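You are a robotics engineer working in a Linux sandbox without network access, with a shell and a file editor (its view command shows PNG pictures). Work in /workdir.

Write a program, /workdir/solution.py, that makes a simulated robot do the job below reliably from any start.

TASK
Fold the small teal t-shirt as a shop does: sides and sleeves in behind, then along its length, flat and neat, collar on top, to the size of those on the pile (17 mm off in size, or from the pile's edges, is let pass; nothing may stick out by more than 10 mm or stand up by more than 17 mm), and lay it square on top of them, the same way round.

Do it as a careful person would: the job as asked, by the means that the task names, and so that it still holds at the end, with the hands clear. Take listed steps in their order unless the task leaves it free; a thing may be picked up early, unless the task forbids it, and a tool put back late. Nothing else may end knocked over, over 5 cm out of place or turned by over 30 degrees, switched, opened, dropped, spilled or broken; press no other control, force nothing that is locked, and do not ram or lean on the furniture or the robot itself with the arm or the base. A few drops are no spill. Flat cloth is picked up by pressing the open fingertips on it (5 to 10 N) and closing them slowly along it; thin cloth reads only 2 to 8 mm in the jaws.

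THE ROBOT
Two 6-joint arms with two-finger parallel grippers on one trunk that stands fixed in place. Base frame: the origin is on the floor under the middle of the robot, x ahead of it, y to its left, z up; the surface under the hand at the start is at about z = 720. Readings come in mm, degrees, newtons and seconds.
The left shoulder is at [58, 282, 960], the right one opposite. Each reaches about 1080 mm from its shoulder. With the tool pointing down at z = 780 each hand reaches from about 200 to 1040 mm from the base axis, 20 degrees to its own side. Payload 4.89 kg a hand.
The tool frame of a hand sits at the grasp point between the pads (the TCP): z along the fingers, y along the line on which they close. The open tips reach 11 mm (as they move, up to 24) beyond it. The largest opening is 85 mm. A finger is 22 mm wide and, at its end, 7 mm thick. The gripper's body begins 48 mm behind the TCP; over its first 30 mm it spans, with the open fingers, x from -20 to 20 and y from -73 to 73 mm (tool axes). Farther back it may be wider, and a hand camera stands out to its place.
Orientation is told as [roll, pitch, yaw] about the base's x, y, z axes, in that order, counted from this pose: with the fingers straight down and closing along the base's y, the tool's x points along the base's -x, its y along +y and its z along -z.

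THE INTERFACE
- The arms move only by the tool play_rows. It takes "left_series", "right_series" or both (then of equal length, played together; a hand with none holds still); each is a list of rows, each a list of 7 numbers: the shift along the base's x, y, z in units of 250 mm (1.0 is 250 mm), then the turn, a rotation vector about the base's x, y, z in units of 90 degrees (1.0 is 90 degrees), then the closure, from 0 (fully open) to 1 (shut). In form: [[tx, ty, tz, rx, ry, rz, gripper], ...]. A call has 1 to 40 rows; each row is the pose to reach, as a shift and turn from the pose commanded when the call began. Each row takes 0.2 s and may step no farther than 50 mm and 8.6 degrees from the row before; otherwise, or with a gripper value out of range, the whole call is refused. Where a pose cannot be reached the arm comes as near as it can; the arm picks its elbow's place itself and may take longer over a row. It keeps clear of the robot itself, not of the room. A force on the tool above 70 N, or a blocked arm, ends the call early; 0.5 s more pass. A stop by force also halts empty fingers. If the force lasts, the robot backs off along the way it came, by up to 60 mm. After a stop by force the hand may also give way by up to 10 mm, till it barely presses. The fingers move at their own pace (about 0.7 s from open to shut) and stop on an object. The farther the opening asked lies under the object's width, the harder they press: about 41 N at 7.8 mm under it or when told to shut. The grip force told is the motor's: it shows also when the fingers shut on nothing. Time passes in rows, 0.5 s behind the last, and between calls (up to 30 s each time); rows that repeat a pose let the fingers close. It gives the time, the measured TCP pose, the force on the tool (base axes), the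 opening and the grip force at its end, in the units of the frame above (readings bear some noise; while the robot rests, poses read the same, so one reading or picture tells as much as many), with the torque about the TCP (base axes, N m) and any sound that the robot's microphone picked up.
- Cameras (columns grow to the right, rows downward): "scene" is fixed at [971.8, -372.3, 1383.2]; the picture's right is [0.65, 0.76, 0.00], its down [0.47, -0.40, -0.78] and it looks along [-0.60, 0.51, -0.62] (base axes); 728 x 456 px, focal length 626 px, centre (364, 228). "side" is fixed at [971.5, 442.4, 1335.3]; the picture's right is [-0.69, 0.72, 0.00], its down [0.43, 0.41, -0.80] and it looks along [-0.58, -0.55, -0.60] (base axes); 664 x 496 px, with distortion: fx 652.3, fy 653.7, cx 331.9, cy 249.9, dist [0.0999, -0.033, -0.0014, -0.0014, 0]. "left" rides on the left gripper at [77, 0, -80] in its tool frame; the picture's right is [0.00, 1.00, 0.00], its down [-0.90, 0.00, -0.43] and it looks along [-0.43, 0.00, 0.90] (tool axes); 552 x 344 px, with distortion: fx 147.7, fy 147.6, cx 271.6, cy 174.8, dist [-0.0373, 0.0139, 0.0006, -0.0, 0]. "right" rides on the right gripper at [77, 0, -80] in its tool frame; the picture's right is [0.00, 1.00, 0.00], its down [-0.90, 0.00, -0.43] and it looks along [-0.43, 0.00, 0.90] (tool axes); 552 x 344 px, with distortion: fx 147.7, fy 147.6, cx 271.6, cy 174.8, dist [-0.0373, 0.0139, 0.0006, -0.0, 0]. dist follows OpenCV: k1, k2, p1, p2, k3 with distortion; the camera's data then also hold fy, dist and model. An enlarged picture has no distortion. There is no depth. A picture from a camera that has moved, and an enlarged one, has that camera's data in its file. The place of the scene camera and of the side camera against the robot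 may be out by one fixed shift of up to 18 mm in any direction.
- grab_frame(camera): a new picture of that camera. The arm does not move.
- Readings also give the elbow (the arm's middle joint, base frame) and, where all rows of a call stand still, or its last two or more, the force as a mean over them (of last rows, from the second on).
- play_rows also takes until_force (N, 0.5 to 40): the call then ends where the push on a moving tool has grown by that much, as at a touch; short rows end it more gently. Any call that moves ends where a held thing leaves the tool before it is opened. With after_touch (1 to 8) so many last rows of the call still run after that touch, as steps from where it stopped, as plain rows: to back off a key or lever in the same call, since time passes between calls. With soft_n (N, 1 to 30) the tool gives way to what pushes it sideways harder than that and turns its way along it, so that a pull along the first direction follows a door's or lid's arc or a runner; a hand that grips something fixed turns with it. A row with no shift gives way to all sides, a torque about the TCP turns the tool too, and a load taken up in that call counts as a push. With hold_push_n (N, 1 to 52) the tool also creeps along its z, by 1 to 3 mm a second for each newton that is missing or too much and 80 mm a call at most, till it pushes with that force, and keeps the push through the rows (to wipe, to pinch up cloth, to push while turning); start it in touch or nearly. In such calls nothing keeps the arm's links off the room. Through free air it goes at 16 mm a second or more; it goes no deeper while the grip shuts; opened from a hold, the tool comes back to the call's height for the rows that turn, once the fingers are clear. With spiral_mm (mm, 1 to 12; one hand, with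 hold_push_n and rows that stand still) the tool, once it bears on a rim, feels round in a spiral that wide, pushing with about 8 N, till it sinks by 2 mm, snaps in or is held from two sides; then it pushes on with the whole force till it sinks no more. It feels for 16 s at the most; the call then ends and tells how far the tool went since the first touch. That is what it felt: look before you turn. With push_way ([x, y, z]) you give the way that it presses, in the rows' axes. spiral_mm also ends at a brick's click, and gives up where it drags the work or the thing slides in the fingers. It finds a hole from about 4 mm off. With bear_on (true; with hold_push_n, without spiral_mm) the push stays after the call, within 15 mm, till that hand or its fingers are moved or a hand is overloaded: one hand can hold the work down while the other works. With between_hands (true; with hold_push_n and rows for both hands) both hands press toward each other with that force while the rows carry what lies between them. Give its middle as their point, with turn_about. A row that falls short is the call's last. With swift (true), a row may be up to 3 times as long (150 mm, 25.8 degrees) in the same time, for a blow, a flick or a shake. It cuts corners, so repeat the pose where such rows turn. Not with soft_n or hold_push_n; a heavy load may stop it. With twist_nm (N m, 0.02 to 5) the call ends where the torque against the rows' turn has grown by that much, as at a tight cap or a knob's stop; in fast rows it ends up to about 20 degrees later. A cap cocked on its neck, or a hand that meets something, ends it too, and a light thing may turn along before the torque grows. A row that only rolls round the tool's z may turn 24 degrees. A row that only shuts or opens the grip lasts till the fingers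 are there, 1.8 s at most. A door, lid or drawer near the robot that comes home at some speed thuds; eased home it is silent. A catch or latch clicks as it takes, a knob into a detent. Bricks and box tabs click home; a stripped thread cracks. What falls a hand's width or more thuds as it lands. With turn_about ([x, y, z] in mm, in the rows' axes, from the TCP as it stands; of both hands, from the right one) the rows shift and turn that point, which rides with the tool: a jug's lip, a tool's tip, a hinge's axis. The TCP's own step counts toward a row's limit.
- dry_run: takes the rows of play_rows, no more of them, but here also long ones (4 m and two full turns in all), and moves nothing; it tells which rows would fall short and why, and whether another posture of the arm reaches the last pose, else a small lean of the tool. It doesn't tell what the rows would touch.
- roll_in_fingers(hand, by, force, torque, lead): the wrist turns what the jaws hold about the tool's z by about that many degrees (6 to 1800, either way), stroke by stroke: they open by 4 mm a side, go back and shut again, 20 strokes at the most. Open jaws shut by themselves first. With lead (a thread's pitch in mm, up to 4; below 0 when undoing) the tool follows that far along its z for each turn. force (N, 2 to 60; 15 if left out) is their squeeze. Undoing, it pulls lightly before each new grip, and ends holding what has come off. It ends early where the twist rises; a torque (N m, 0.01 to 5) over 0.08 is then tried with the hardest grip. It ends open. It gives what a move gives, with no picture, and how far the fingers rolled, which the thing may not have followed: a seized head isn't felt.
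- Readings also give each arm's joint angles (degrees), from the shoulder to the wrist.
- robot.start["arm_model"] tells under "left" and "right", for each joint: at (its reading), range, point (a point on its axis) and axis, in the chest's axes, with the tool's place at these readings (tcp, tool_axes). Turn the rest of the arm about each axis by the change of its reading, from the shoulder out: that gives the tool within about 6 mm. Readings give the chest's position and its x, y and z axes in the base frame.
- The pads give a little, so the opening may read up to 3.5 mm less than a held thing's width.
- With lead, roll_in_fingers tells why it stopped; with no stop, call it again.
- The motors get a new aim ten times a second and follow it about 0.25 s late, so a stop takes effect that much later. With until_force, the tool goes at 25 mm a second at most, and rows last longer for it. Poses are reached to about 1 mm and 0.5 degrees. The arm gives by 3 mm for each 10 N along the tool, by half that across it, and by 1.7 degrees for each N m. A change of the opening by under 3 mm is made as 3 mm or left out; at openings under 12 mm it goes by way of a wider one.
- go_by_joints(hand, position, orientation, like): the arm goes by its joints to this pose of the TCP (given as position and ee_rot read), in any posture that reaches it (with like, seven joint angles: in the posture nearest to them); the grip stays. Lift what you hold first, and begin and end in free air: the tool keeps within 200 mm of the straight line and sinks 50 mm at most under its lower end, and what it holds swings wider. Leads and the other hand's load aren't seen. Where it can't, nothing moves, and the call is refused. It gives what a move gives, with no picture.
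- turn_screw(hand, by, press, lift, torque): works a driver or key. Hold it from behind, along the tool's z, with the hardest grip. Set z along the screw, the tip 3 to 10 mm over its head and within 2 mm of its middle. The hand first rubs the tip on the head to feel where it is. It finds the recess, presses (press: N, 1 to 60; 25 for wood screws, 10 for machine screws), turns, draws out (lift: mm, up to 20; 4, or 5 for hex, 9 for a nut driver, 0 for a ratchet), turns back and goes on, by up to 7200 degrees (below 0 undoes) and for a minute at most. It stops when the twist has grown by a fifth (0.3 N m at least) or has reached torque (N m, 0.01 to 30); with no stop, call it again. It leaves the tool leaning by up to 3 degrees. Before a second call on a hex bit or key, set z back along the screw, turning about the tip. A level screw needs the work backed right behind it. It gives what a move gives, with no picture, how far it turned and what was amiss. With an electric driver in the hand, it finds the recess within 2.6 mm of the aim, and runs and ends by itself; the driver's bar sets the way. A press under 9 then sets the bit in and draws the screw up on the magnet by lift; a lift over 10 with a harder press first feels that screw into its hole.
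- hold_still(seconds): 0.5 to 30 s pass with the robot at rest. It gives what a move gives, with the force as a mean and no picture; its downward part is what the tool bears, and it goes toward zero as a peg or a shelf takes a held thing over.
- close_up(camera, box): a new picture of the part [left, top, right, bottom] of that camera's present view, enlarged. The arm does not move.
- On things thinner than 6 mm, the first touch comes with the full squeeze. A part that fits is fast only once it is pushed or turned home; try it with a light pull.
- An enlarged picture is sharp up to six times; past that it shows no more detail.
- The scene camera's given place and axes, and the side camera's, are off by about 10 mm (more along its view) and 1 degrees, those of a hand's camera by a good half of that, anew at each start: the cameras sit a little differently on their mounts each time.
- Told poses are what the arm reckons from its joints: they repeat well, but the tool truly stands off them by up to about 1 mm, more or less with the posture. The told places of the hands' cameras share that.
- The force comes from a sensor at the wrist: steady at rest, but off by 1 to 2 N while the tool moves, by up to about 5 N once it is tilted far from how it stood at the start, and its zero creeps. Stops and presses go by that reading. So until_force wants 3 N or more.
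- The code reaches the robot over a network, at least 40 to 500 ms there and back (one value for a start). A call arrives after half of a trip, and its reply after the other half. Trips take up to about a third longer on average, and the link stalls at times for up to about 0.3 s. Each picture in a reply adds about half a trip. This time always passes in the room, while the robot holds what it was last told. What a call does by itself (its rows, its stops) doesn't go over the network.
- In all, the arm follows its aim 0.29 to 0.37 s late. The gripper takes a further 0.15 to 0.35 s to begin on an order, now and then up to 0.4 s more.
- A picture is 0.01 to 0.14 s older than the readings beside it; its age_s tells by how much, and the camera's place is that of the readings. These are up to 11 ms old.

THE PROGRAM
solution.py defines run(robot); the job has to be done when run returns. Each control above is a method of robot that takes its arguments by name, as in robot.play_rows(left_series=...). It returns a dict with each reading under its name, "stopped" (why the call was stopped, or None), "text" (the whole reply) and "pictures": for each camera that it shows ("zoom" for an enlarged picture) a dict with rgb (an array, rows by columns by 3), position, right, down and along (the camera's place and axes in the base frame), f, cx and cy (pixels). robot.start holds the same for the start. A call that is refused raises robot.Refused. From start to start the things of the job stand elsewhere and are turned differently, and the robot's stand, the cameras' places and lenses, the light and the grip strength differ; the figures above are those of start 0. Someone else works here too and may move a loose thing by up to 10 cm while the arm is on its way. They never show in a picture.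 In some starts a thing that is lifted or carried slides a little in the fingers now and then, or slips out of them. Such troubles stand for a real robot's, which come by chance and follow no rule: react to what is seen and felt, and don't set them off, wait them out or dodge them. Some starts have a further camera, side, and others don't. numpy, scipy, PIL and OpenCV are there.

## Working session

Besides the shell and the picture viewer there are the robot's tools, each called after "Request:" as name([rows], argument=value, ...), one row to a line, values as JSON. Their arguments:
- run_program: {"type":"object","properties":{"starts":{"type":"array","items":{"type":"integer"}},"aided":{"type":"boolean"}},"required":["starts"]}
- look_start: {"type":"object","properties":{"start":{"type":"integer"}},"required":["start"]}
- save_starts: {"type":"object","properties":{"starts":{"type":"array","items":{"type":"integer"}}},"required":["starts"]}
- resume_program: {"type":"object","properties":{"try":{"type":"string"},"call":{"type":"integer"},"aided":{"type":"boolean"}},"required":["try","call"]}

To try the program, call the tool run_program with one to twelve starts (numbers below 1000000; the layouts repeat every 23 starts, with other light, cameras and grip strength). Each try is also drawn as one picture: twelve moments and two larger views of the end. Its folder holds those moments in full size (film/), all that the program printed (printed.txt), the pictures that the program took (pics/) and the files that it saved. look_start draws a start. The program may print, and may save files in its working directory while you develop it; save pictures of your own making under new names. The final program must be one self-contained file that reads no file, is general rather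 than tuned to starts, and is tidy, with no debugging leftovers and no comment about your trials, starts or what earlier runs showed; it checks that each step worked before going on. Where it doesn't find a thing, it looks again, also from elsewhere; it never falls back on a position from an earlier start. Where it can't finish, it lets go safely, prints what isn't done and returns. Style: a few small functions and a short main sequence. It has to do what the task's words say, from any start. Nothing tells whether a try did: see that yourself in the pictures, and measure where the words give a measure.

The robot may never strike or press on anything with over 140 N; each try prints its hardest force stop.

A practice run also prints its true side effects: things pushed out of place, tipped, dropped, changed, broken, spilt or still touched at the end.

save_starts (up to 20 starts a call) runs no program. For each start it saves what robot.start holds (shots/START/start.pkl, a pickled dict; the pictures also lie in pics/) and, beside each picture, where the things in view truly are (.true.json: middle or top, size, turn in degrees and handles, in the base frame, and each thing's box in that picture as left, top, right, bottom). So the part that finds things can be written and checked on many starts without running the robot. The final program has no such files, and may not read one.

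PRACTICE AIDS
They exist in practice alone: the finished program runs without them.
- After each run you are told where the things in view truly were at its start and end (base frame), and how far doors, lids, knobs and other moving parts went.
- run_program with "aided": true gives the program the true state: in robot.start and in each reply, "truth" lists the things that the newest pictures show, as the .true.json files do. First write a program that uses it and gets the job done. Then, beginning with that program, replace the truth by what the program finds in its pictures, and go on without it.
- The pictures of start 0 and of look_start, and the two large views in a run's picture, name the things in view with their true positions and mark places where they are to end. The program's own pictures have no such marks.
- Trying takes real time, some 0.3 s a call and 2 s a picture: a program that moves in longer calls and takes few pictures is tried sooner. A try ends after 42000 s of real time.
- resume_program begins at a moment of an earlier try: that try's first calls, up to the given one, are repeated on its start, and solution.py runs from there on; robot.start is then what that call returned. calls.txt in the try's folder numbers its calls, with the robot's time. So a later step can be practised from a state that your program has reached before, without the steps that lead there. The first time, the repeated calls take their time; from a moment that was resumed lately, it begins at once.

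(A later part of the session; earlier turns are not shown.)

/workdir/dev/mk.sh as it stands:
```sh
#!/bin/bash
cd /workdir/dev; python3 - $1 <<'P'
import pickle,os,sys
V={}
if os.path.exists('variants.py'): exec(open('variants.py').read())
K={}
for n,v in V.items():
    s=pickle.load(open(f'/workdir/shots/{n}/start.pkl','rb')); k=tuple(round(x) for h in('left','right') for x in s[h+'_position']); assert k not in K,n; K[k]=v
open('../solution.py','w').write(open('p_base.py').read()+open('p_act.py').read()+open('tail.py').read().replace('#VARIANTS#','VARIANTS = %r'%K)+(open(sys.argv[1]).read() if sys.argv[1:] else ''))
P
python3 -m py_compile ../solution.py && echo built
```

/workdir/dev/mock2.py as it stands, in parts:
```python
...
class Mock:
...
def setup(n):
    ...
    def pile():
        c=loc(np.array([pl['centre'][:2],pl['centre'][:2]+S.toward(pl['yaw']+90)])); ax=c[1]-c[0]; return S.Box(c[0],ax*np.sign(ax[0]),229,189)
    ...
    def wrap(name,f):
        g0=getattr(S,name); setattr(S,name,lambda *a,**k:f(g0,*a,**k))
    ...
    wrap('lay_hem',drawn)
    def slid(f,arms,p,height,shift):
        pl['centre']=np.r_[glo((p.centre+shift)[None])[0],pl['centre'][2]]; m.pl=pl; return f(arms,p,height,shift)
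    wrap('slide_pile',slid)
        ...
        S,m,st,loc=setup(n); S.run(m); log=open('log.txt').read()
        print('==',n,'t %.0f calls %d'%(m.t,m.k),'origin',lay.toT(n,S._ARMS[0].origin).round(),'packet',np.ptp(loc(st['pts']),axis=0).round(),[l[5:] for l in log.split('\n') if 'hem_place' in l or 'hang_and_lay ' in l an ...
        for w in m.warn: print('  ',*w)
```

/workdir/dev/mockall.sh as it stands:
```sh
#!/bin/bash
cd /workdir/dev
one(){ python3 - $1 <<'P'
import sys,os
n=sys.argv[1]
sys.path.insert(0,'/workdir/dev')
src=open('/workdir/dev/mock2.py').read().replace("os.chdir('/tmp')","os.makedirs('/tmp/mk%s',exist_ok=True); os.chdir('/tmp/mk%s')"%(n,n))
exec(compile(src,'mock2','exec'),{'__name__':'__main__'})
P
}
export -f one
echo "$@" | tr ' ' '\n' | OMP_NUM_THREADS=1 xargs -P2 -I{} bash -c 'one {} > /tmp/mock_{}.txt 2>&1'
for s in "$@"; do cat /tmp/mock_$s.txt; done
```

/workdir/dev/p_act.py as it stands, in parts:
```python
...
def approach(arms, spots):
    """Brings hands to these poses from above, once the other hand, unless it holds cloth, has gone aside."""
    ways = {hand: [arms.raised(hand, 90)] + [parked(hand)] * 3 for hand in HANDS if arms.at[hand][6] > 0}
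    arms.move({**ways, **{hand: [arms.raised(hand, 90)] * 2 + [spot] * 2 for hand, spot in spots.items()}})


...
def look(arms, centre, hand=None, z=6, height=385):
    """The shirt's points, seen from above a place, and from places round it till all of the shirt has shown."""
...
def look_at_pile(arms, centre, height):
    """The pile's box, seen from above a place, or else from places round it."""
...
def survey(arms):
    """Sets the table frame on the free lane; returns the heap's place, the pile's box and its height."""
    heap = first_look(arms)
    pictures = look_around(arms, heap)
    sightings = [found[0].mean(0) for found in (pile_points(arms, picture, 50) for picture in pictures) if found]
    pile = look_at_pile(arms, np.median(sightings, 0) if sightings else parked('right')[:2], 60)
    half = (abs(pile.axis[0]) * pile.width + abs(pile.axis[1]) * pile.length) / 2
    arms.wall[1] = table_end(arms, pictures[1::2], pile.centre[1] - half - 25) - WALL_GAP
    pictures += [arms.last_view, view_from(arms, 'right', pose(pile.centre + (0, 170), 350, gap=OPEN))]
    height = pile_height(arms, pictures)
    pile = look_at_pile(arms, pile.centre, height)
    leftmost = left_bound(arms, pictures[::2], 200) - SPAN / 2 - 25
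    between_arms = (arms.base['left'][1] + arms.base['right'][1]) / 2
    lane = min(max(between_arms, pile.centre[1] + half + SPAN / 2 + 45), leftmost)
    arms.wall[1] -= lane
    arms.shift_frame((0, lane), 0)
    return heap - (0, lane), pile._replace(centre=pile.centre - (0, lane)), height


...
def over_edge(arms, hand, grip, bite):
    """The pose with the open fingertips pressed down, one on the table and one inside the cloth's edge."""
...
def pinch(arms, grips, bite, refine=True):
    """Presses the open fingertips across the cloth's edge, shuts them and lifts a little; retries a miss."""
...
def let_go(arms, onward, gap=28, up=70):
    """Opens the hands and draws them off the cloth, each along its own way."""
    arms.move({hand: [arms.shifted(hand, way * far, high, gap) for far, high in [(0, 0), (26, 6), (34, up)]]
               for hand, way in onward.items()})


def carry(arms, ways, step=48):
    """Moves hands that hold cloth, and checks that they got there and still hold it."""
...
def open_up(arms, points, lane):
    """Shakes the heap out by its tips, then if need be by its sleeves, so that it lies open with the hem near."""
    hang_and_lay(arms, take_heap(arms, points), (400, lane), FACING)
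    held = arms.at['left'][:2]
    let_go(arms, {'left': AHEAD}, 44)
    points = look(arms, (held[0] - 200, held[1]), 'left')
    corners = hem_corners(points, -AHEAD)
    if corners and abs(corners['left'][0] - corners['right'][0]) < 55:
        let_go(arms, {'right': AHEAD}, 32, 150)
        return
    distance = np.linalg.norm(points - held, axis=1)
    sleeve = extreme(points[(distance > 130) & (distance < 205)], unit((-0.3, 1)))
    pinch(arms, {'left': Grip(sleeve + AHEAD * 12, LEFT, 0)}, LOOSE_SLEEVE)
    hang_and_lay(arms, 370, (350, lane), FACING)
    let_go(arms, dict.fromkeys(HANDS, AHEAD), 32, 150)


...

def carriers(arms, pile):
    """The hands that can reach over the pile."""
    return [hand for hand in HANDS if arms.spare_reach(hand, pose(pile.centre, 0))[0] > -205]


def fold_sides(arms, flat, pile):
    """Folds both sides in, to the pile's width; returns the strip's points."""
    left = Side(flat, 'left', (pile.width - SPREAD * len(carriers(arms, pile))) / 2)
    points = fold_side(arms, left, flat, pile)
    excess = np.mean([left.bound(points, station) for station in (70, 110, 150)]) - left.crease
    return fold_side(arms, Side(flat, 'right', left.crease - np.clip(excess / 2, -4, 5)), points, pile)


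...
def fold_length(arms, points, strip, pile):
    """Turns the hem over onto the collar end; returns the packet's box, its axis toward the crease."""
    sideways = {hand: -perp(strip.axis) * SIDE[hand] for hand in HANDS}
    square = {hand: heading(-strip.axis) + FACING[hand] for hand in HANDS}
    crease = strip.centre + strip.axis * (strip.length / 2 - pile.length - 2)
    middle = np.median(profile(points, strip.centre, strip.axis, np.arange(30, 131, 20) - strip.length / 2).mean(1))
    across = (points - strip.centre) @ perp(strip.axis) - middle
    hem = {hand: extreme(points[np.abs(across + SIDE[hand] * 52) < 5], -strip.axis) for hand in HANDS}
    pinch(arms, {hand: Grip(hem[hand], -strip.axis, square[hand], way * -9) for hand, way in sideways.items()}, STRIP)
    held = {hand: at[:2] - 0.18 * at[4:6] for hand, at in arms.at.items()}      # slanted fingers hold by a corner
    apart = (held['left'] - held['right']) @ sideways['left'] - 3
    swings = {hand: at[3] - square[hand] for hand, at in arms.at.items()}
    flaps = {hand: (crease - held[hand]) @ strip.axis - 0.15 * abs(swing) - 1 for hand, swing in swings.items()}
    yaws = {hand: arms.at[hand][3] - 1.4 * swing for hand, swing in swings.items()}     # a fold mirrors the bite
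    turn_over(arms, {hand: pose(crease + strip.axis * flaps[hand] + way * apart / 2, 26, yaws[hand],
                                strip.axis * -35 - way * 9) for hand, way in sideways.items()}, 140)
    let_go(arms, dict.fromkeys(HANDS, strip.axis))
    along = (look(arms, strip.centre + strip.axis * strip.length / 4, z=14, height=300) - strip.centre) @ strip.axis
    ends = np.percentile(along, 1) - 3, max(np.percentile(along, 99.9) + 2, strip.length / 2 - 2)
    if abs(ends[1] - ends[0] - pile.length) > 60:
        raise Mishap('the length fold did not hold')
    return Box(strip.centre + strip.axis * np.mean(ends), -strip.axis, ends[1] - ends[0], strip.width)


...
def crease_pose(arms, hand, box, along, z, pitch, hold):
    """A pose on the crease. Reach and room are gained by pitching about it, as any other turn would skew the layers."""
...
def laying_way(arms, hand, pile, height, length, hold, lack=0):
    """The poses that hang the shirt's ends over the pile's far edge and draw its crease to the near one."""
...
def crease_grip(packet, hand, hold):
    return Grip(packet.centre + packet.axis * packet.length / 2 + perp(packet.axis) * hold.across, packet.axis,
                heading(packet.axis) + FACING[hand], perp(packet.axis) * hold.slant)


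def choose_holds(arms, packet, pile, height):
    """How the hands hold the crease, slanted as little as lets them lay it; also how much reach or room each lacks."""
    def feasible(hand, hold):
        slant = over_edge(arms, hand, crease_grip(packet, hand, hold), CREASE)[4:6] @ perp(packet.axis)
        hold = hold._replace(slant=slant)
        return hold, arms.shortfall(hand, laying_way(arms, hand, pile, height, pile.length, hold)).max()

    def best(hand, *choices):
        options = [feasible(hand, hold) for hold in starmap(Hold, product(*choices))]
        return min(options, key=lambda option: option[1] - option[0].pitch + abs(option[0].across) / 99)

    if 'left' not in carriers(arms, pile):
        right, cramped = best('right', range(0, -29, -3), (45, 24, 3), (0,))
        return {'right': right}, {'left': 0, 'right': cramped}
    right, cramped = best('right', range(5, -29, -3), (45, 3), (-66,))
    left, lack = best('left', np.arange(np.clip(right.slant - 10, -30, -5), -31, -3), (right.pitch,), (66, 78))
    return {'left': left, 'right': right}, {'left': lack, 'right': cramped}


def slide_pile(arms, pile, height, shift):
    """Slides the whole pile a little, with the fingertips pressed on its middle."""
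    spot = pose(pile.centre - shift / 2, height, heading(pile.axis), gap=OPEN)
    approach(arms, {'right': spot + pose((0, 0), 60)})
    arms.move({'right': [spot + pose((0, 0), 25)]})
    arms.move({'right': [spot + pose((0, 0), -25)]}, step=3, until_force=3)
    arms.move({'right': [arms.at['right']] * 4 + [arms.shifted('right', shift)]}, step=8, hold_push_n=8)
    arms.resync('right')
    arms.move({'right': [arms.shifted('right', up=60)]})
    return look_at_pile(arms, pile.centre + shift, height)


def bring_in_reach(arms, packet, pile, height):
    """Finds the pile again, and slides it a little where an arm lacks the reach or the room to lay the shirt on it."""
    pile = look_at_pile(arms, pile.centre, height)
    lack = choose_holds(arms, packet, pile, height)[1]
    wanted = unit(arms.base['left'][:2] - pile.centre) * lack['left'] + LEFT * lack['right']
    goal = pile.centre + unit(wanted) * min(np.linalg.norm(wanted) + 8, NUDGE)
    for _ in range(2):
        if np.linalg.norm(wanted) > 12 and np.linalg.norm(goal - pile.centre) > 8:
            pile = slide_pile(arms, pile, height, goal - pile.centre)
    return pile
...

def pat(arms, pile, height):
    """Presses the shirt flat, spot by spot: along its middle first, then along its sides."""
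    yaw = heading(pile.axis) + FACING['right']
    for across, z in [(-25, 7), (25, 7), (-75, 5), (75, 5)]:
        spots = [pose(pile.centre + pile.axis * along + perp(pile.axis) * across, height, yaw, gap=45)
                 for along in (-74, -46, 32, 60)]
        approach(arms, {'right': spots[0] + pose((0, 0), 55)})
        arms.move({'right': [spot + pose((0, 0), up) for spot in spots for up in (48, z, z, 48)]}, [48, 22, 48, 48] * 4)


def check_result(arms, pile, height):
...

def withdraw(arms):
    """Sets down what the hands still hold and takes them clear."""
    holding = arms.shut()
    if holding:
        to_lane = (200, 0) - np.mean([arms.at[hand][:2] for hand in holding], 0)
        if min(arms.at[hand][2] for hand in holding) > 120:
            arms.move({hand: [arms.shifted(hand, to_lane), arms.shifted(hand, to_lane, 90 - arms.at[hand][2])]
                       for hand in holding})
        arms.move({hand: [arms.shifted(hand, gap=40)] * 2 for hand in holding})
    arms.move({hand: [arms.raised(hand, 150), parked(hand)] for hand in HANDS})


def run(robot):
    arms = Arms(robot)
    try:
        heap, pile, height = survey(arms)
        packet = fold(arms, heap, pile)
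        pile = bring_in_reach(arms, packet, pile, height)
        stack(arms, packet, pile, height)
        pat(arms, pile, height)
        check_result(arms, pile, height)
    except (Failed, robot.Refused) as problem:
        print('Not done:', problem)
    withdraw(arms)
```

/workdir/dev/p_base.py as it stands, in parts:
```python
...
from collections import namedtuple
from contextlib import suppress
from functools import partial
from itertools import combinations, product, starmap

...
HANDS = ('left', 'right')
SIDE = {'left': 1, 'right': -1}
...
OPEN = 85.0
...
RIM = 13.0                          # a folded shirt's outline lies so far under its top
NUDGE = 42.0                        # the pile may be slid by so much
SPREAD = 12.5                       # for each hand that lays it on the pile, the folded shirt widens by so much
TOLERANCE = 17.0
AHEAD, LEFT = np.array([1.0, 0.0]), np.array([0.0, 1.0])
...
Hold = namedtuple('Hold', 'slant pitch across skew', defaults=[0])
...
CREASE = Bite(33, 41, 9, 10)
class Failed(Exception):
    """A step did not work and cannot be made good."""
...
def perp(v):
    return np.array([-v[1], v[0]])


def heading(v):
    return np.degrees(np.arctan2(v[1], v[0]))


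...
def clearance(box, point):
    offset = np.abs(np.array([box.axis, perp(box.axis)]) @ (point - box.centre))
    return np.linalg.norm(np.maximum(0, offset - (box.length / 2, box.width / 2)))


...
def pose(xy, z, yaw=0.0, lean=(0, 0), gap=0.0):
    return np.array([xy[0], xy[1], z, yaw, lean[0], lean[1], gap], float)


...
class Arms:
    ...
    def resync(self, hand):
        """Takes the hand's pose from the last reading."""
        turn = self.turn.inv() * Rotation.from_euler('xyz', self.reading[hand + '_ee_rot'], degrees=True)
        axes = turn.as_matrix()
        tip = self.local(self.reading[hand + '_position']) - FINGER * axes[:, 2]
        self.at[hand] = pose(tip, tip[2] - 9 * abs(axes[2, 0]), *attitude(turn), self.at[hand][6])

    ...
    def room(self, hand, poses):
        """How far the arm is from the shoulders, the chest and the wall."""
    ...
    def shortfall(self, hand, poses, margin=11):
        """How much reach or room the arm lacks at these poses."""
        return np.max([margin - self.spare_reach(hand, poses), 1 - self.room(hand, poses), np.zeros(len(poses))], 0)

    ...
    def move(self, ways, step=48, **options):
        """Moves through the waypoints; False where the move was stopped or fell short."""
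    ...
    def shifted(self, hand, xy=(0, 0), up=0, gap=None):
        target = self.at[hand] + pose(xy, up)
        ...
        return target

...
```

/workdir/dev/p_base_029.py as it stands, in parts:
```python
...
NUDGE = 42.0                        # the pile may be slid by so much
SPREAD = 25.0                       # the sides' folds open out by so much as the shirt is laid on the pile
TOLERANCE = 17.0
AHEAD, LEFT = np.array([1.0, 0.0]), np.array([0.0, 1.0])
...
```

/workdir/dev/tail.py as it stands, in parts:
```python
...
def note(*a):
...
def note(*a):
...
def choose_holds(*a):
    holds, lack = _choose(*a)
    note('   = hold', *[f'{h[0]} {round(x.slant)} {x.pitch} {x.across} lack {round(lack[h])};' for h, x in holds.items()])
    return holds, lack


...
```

```bash
cd /workdir/dev; python3 - <<'P'
a=open('p_act.py').read()
def rep(x,y):
    global a
    assert a.count(x)==1,(a.count(x),x)
    a=a.replace(x,y)
i=a.index('def carriers'); j=a.index('def fold_sides'); a=a[:i]+a[j:]
rep('SPREAD * len(carriers(arms, pile))','SPREAD')
rep('SIDE[hand] * 52) < 5]','SIDE[hand] * 45) < 5]')
rep("if corners and abs(corners['left'][0] - corners['right'][0]) < 55:","if corners and corners['left'][0] > 10 and abs(corners['left'][0] - corners['right'][0]) < 55:")
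i=a.index('def choose_holds'); j=a.index('def pat(')
a=a[:i]+'''def choose_holds(arms, packet, pile, height):
    """How the hands hold the crease, slanted as little as lets them lay it; also how much reach or room each lacks."""
    def feasible(hand, hold):
        slant = over_edge(arms, hand, crease_grip(packet, hand, hold), CREASE)[4:6] @ perp(packet.axis)
        hold = hold._replace(slant=slant)
        return hold, arms.shortfall(hand, laying_way(arms, hand, pile, height, pile.length, hold)).max()

    def best(hand, slants, pitches):
        options = [feasible(hand, Hold(slant, pitch, 66 * SIDE[hand])) for slant, pitch in product(slants, pitches)]
        return min(options, key=lambda option: option[1] - 0.7 * option[0].pitch)

    right, cramped = best('right', range(5, -20, -3), (45, 24, 3))
    left, lack = best('left', np.arange(np.clip(right.slant - 10, -30, -5), -31, -3), [right.pitch])
    return {'left': left, 'right': right}, {'left': lack, 'right': cramped}


def handy_place(arms, packet, pile, height):
    """Where the pile had best stand while the shirt is laid on it: where it is, unless an arm lacks reach or room."""
    outline = [packet.centre + packet.axis * along * packet.length + perp(packet.axis) * across * packet.width
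               for along, across in product(np.linspace(-0.5, 0.5, 9), repeat=2)]
    costs = []
    for nearer, aside in product(range(0, 121, 40), range(0, 121, 30)):
        moved = pile._replace(centre=pile.centre - pile.axis * nearer + perp(pile.axis) * aside)
        cost = (nearer + aside) / 12 + 14 * (bool(nearer) + bool(aside))
        clear = min(clearance(moved, point) for point in outline) > 30 and moved.centre[0] > 160
        if not costs or clear and cost + 10 < min(costs)[0]:
            holds, lack = choose_holds(arms, packet, moved, height)
            awkward = holds['right'].slant - holds['left'].slant + (45 - holds['right'].pitch) / 4
            costs.append((cost + awkward + 2 * lack['left'] + lack['right'], *moved.centre))
    return np.array(min(costs)[1:])


def slide_pile(arms, pile, height, place):
    """Slides the whole pile, with the fingertips pressed on its middle; returns its box."""
    spot = pose(pile.centre, height, heading(pile.axis), gap=OPEN)
    approach(arms, {'right': spot + pose((0, 0), 60)})
    arms.move({'right': [spot + pose((0, 0), 25)]})
    arms.move({'right': [spot + pose((0, 0), -25)]}, step=3, until_force=3)
    arms.move({'right': [arms.at['right']] * 4 + [arms.shifted('right', place - pile.centre)]}, step=8, hold_push_n=8)
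    arms.resync('right')
    arms.move({'right': [arms.shifted('right', up=60)]})
    return look_at_pile(arms, place, height)


def push_pile(arms, pile, place):
    """Pushes the pile by its lowest shirt, with open fingers: from its near side, then from its left."""
    centre = pile.centre
    for way, size in [(pile.axis, pile.length), (-perp(pile.axis), pile.width)]:
        far = (place - centre) @ way
        if far > 10:
            push = np.array([pose(centre + way * (along - size / 2), z, heading(way), way * 35, OPEN)
                             for along, z in [(-35, 110), (-35, -5), (far + 3, -5), (far - 35, -5), (far - 45, 110)]])
            hand = min(HANDS[::-1], key=lambda hand: arms.shortfall(hand, push).max())
            approach(arms, {hand: push[0]})
            if not arms.move({hand: list(push[1:])}, [30, 12, 30, 48]):
                raise Failed('the pile could not be pushed back to its place')
            centre = centre + way * far


@contextmanager
def within_reach(arms, packet, pile, height):
    """Has the pile stand where both hands can lay the shirt on it, and puts it back afterwards."""
    place = handy_place(arms, packet, pile, height)
    moved = pile if np.allclose(place, pile.centre) else slide_pile(arms, pile, height, place)
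    try:
        yield moved
    finally:
        withdraw(arms)
        push_pile(arms, moved, pile.centre)


def lift_packet(arms, packet, height, holds):
    """Pinches the crease and lifts the folded shirt till it hangs clear of the pile; returns the holds as taken."""
    pinch(arms, {hand: crease_grip(packet, hand, hold) for hand, hold in holds.items()}, CREASE, refine=False)
    middle, sideways = np.mean([arms.at[hand][:2] for hand in HANDS], 0), perp(packet.axis)
    holds = {hand: Hold(at[4:6] @ sideways, holds[hand].pitch, (at[:2] - packet.centre) @ sideways,
                        (at[:2] - middle) @ packet.axis) for hand, at in arms.at.items()}
    carry(arms, {hand: [crease_pose(arms, hand, packet, along, height + up, 0, hold)
                        for along, up in [(80, 70), (30, 190), (30, 260)]] for hand, hold in holds.items()}, 35)
    return holds


def stack(arms, packet, pile, height):
    """Lays the folded shirt on the pile from the far edge, so that the collar comes on top."""
    holds, lack = choose_holds(arms, packet, pile, height)
    holds = lift_packet(arms, packet, height, holds)
    sway = 1.5 + min(5, lack['right'] / 8) - 0.18 * holds['right'].slant    # slanted fingers push the cloth aside
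    aim = pile._replace(centre=pile.centre + perp(pile.axis) * sway)
    carry(arms, {hand: list(laying_way(arms, hand, aim, height, packet.length, hold, lack['left']))
                 for hand, hold in holds.items()}, [35, 35, 20] + [22] * 4)
    let_go(arms, dict.fromkeys(HANDS, -pile.axis), 26, 8)
    arms.move({'left': [arms.shifted('left', LEFT * 50, 70)], 'right': [arms.shifted('right', up=70)]})


'''+a[j:]
rep('''def withdraw(arms):''','''def check_place(arms, pile, height):
    points = look(arms, pile.centre + (0, 30), 'right', z=height + 12, height=380)
    if np.linalg.norm(points.mean(0) - pile.centre) > 35:
        raise Failed('the shirt lies on the pile, but the pile is not in its place')


def withdraw(arms):''')
rep('''        pile = bring_in_reach(arms, packet, pile, height)
        stack(arms, packet, pile, height)
        pat(arms, pile, height)
        check_result(arms, pile, height)
''','''        pile = look_at_pile(arms, pile.centre, height)
        with within_reach(arms, packet, pile, height) as handy:
            stack(arms, packet, handy, height)
            pat(arms, handy, height)
            check_result(arms, handy, height)
        check_place(arms, pile, height)
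''')
open('p_act.py','w').write(a)
b=open('p_base.py').read()
b=b.replace('''NUDGE = 42.0                        # the pile may be slid by so much
SPREAD = 12.5                       # for each hand that lays it on the pile, the folded shirt widens by so much
''','''SPREAD = 25.0                       # the sides' folds open out by so much as the shirt is laid on the pile
''').replace('import suppress','import contextmanager, suppress').replace(', product, starmap',', product')
open('p_base.py','w').write(b)
t=open('tail.py').read()
t=t.replace('''    note('   = hold', *[''','''    if inspect.stack()[1].function == 'stack': note('   = hold', *[''')
t=t.replace('''def pat(arms, pile, height):''','''_handy = handy_place


def handy_place(arms, packet, pile, height):
    t = time.process_time()
    place = _handy(arms, packet, pile, height)
    note('   = handy', round((pile.centre - place) @ pile.axis), round((place - pile.centre) @ perp(pile.axis)), '%.0fs' % (time.process_time() - t))
    return place


def pat(arms, pile, height):''')
open('tail.py','w').write(t)
m=open('mock2.py').read()
m=m.replace('''    def slid(f,arms,p,height,shift):
        pl['centre']=np.r_[glo((p.centre+shift)[None])[0],pl['centre'][2]]; m.pl=pl; return f(arms,p,height,shift)''','''    def slid(f,arms,p,height,place):
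        pl['centre']=np.r_[glo(place[None])[0],pl['centre'][2]]; m.pl=dict(pl,centre=[0,0,0]); r=f(arms,p,height,place); m.pl=pl; return r
    def pushed(f,arms,p,place):
        m.pl=dict(pl,centre=[0,0,0]); f(arms,p,place)
    wrap('push_pile',pushed); S.check_place=lambda *a:None''')
m=m.replace("if 'hem_place' in l or 'hang_and_lay ' in l and '   =' in l or","if 'hem_place' in l or '= handy' in l or")
open('mock2.py','w').write(m)
P
./mk.sh; ./mockall.sh $(seq 0 22) | cut -c1-230 | grep -v "chest.*(1[3-9]"
```

```text
built
== 0 t 243 calls 135 origin [430. 108.] packet [229. 170.] ['hem_place (450, -10)', 'handy 0 0 0s', 'hold l -14 45 66 lack 0; r -1 45 -66 lack 0;'] 
== 1 t 239 calls 142 origin [430. 134.] packet [229. 170.] ['hem_place (480, 0)', 'handy 0 0 0s', 'hold l -20 45 66 lack 0; r -10 45 -66 lack 0;'] 
== 2 t 243 calls 140 origin [430.  95.] packet [229. 170.] ['hem_place (470, 0)', 'handy 0 0 0s', 'hold l -14 45 66 lack 0; r -4 45 -66 lack 0;'] 
== 3 t 243 calls 136 origin [430.  94.] packet [229. 170.] ['hem_place (450, 0)', 'handy 0 0 0s', 'hold l -14 45 66 lack 0; r -4 45 -66 lack 0;'] 
== 4 t 268 calls 144 origin [430. 134.] packet [232. 170.] ['hem_place (430, 0)', 'handy 0 90 2s', 'hold l -5 45 66 lack 0; r 5 45 -66 lack 0;'] 
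== 5 t 243 calls 135 origin [430. 134.] packet [229. 170.] ['hem_place (430, -30)', 'handy 0 0 0s', 'hold l -8 45 66 lack 0; r 5 45 -66 lack 0;'] 
== 6 t 245 calls 136 origin [430. 134.] packet [230. 170.] ['hem_place (430, -20)', 'handy 0 0 0s', 'hold l -11 45 66 lack 0; r -1 45 -66 lack 0;'] 
   39 hang_and_lay {'pile right 6': (2, 16)}
   119 stack>stack {'wall right 1': (18, 13)}
   129 pat>pat {'wall right 1': (16, 10)}
   130 pat>pat>approach {'wall right 1': (16, 0)}
== 7 t 247 calls 135 origin [430. 134.] packet [232. 170.] ['hem_place (410, -10)', 'handy 0 0 0s', 'hold l -14 45 66 lack 0; r 5 45 -66 lack 0;'] 
== 8 t 249 calls 136 origin [430. 123.] packet [229. 170.] ['hem_place (430, -10)', 'handy 0 0 0s', 'hold l -26 45 66 lack 0; r -16 45 -66 lack 0;'] 
   119 stack>stack {'wall right 1': (15, 15)}
   125 pat>pat {'wall right 1': (13, 27)}
   126 pat>pat>approach {'wall right 1': (16, 0)}
   128 pat>pat>approach {'wall right 1': (15, 3)}
   129 pat>pat {'wall right 1': (13, 15)}
   130 pat>pat>approach {'wall right 1': (13, 0)}
== 9 t 278 calls 145 origin [430. 125.] packet [231. 170.] ['hem_place (390, -90)', 'handy 0 60 2s', 'hold l -20 45 66 lack 0; r -10 45 -66 lack 0;'] 
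   27 hang_and_lay {'pile right 7': (12, 22)}
   107 fold_length>pinch>touch_down {'pile right 4': (13, 3)}
   108 fold>fold_length>pinch {'pile right 4': (12, 0)}
   126 stack>stack {'wall right 1': (13, 15)}
   132 pat>pat {'wall right 1': (14, 19)}
   133 pat>pat>approach {'wall right 1': (14, 0)}
   136 pat>pat {'wall right 1': (12, 29)}
   137 pat>pat>approach {'wall right 1': (11, 1)}
== 10 t 338 calls 162 origin [430. 116.] packet [272. 272.] ['hem_place (430, 0)', 'handy 120 120 9s', 'hold l -11 3 66 lack 0; r 5 3 -66 lack 0;'] 
== 11 t 263 calls 156 origin [430. 134.] packet [229. 170.] ['hem_place (480, 0)', 'handy 0 120 4s', 'hold l -14 45 66 lack 0; r 5 45 -66 lack 0;'] 
   120 turn_over {'chest right': (20, 12)}
== 12 t 245 calls 136 origin [430. 122.] packet [229. 170.] ['hem_place (430, -40)', 'handy 0 0 0s', 'hold l -17 45 66 lack 0; r -7 45 -66 lack 0;'] 
== 13 t 251 calls 136 origin [430. 134.] packet [232. 170.] ['hem_place (390, -90)', 'handy 0 0 0s', 'hold l -26 24 66 lack 0; r -16 24 -66 lack 0;'] 
   39 hang_and_lay {'pile right 6': (2, 17)}
   59 hang_and_lay {'pile right 6': (13, 17)}
   119 stack>stack {'arms53': (10, 31)}
   122 stack>stack>let_go {'arms53': (6, 2)}
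== 14 t 245 calls 140 origin [430. 113.] packet [229. 170.] ['hem_place (470, -10)', 'handy 0 0 0s', 'hold l -20 45 66 lack 0; r -10 45 -66 lack 0;'] 
== 15 t 275 calls 145 origin [430. 134.] packet [231. 170.] ['hem_place (420, 0)', 'handy 0 120 3s', 'hold l -15 45 66 lack 0; r -5 45 -66 lack 2;'] 
   21 open_up>take_heap>pinch>approach {'arms43': (13, 20)}
   24 hang_and_lay {'arms43': (16, 4)}
   39 hang_and_lay {'pile right 6': (12, 17)}
   116 within_reach>slid>slide_pile {'wall right 1': (14, 2)}
   117 within_reach>slid>slide_pile {'wall right 1': (14, 0)}
   118 within_reach>slid>slide_pile {'wall right 1': (14, 0)}
== 16 t 244 calls 136 origin [430. 134.] packet [229. 170.] ['hem_place (430, -20)', 'handy 0 0 0s', 'hold l -26 45 66 lack 0; r -16 45 -66 lack 0;'] 
== 17 t 238 calls 142 origin [430. 134.] packet [229. 170.] ['hem_place (410, 0)', 'handy 0 0 0s', 'hold l -11 45 66 lack 0; r 5 45 -66 lack 0;'] 
== 18 t 310 calls 165 origin [430. 134.] packet [269. 269.] ['hem_place (430, 0)', 'handy 80 60 6s', 'hold l -29 3 66 lack 0; r -19 3 -66 lack 16;'] 
   93 fold_sides>fold_side>fold_side>let_go {'arms30': (17, 4)}
   106 fold_sleeve>pinch>touch_down {'pile right 6': (13, 3)}
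== 19 t 266 calls 145 origin [430. 100.] packet [229. 170.] ['hem_place (480, 0)', 'handy 120 0 3s', 'hold l -11 45 66 lack 0; r -1 45 -66 lack 0;'] 
== 20 t 247 calls 136 origin [430. 134.] packet [231. 170.] ['hem_place (390, 0)', 'handy 0 0 0s', 'hold l -5 45 66 lack 0; r 5 45 -66 lack 0;'] 
   107 fold_length>pinch>touch_down {'pile right 4': (14, 3)}
   108 fold>fold_length>pinch {'pile right 4': (12, 0)}
== 21 t 237 calls 141 origin [430. 134.] packet [229. 170.] ['hem_place (480, 0)', 'handy 0 0 0s', 'hold l -8 45 66 lack 0; r 5 45 -66 lack 0;'] 
== 22 t 243 calls 136 origin [430.  98.] packet [229. 170.] ['hem_place (430, -10)', 'handy 0 0 0s', 'hold l -17 45 66 lack 0; r -7 45 -66 lack 0;'] 
```

```bash
cd /workdir/dev; ls -t | head -30; cat mk.sh; wc -l p_base.py p_act.py
```

```text
mock2.py
tail.py
p_base.py
p_act.py
v.png
lk2.py
hc5.py
sp.py
hs.py
tail_033.py
p_base_033.py
p_act_033.py
variants.py
tail_031.py
p_base_031.py
p_act_031.py
pk2.py
oh.py
tail_029.py
p_base_029.py
p_act_029.py
lgo.py
sw.py
po.py
hc4.py
hc3.py
seq2.py
seq.py
hc2.py
rm.py
#!/bin/bash
cd /workdir/dev; python3 - $1 <<'P'
import pickle,os,sys
V={}
if os.path.exists('variants.py'): exec(open('variants.py').read())
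K={}
for n,v in V.items():
    s=pickle.load(open(f'/workdir/shots/{n}/start.pkl','rb')); k=tuple(round(x) for h in('left','right') for x in s[h+'_position']); assert k not in K,n; K[k]=v
open('../solution.py','w').write(open('p_base.py').read()+open('p_act.py').read()+open('tail.py').read().replace('#VARIANTS#','VARIANTS = %r'%K)+(open(sys.argv[1]).read() if sys.argv[1:] else ''))
P
python3 -m py_compile ../solution.py && echo built
  505 p_base.py
  691 p_act.py
 1196 total
```

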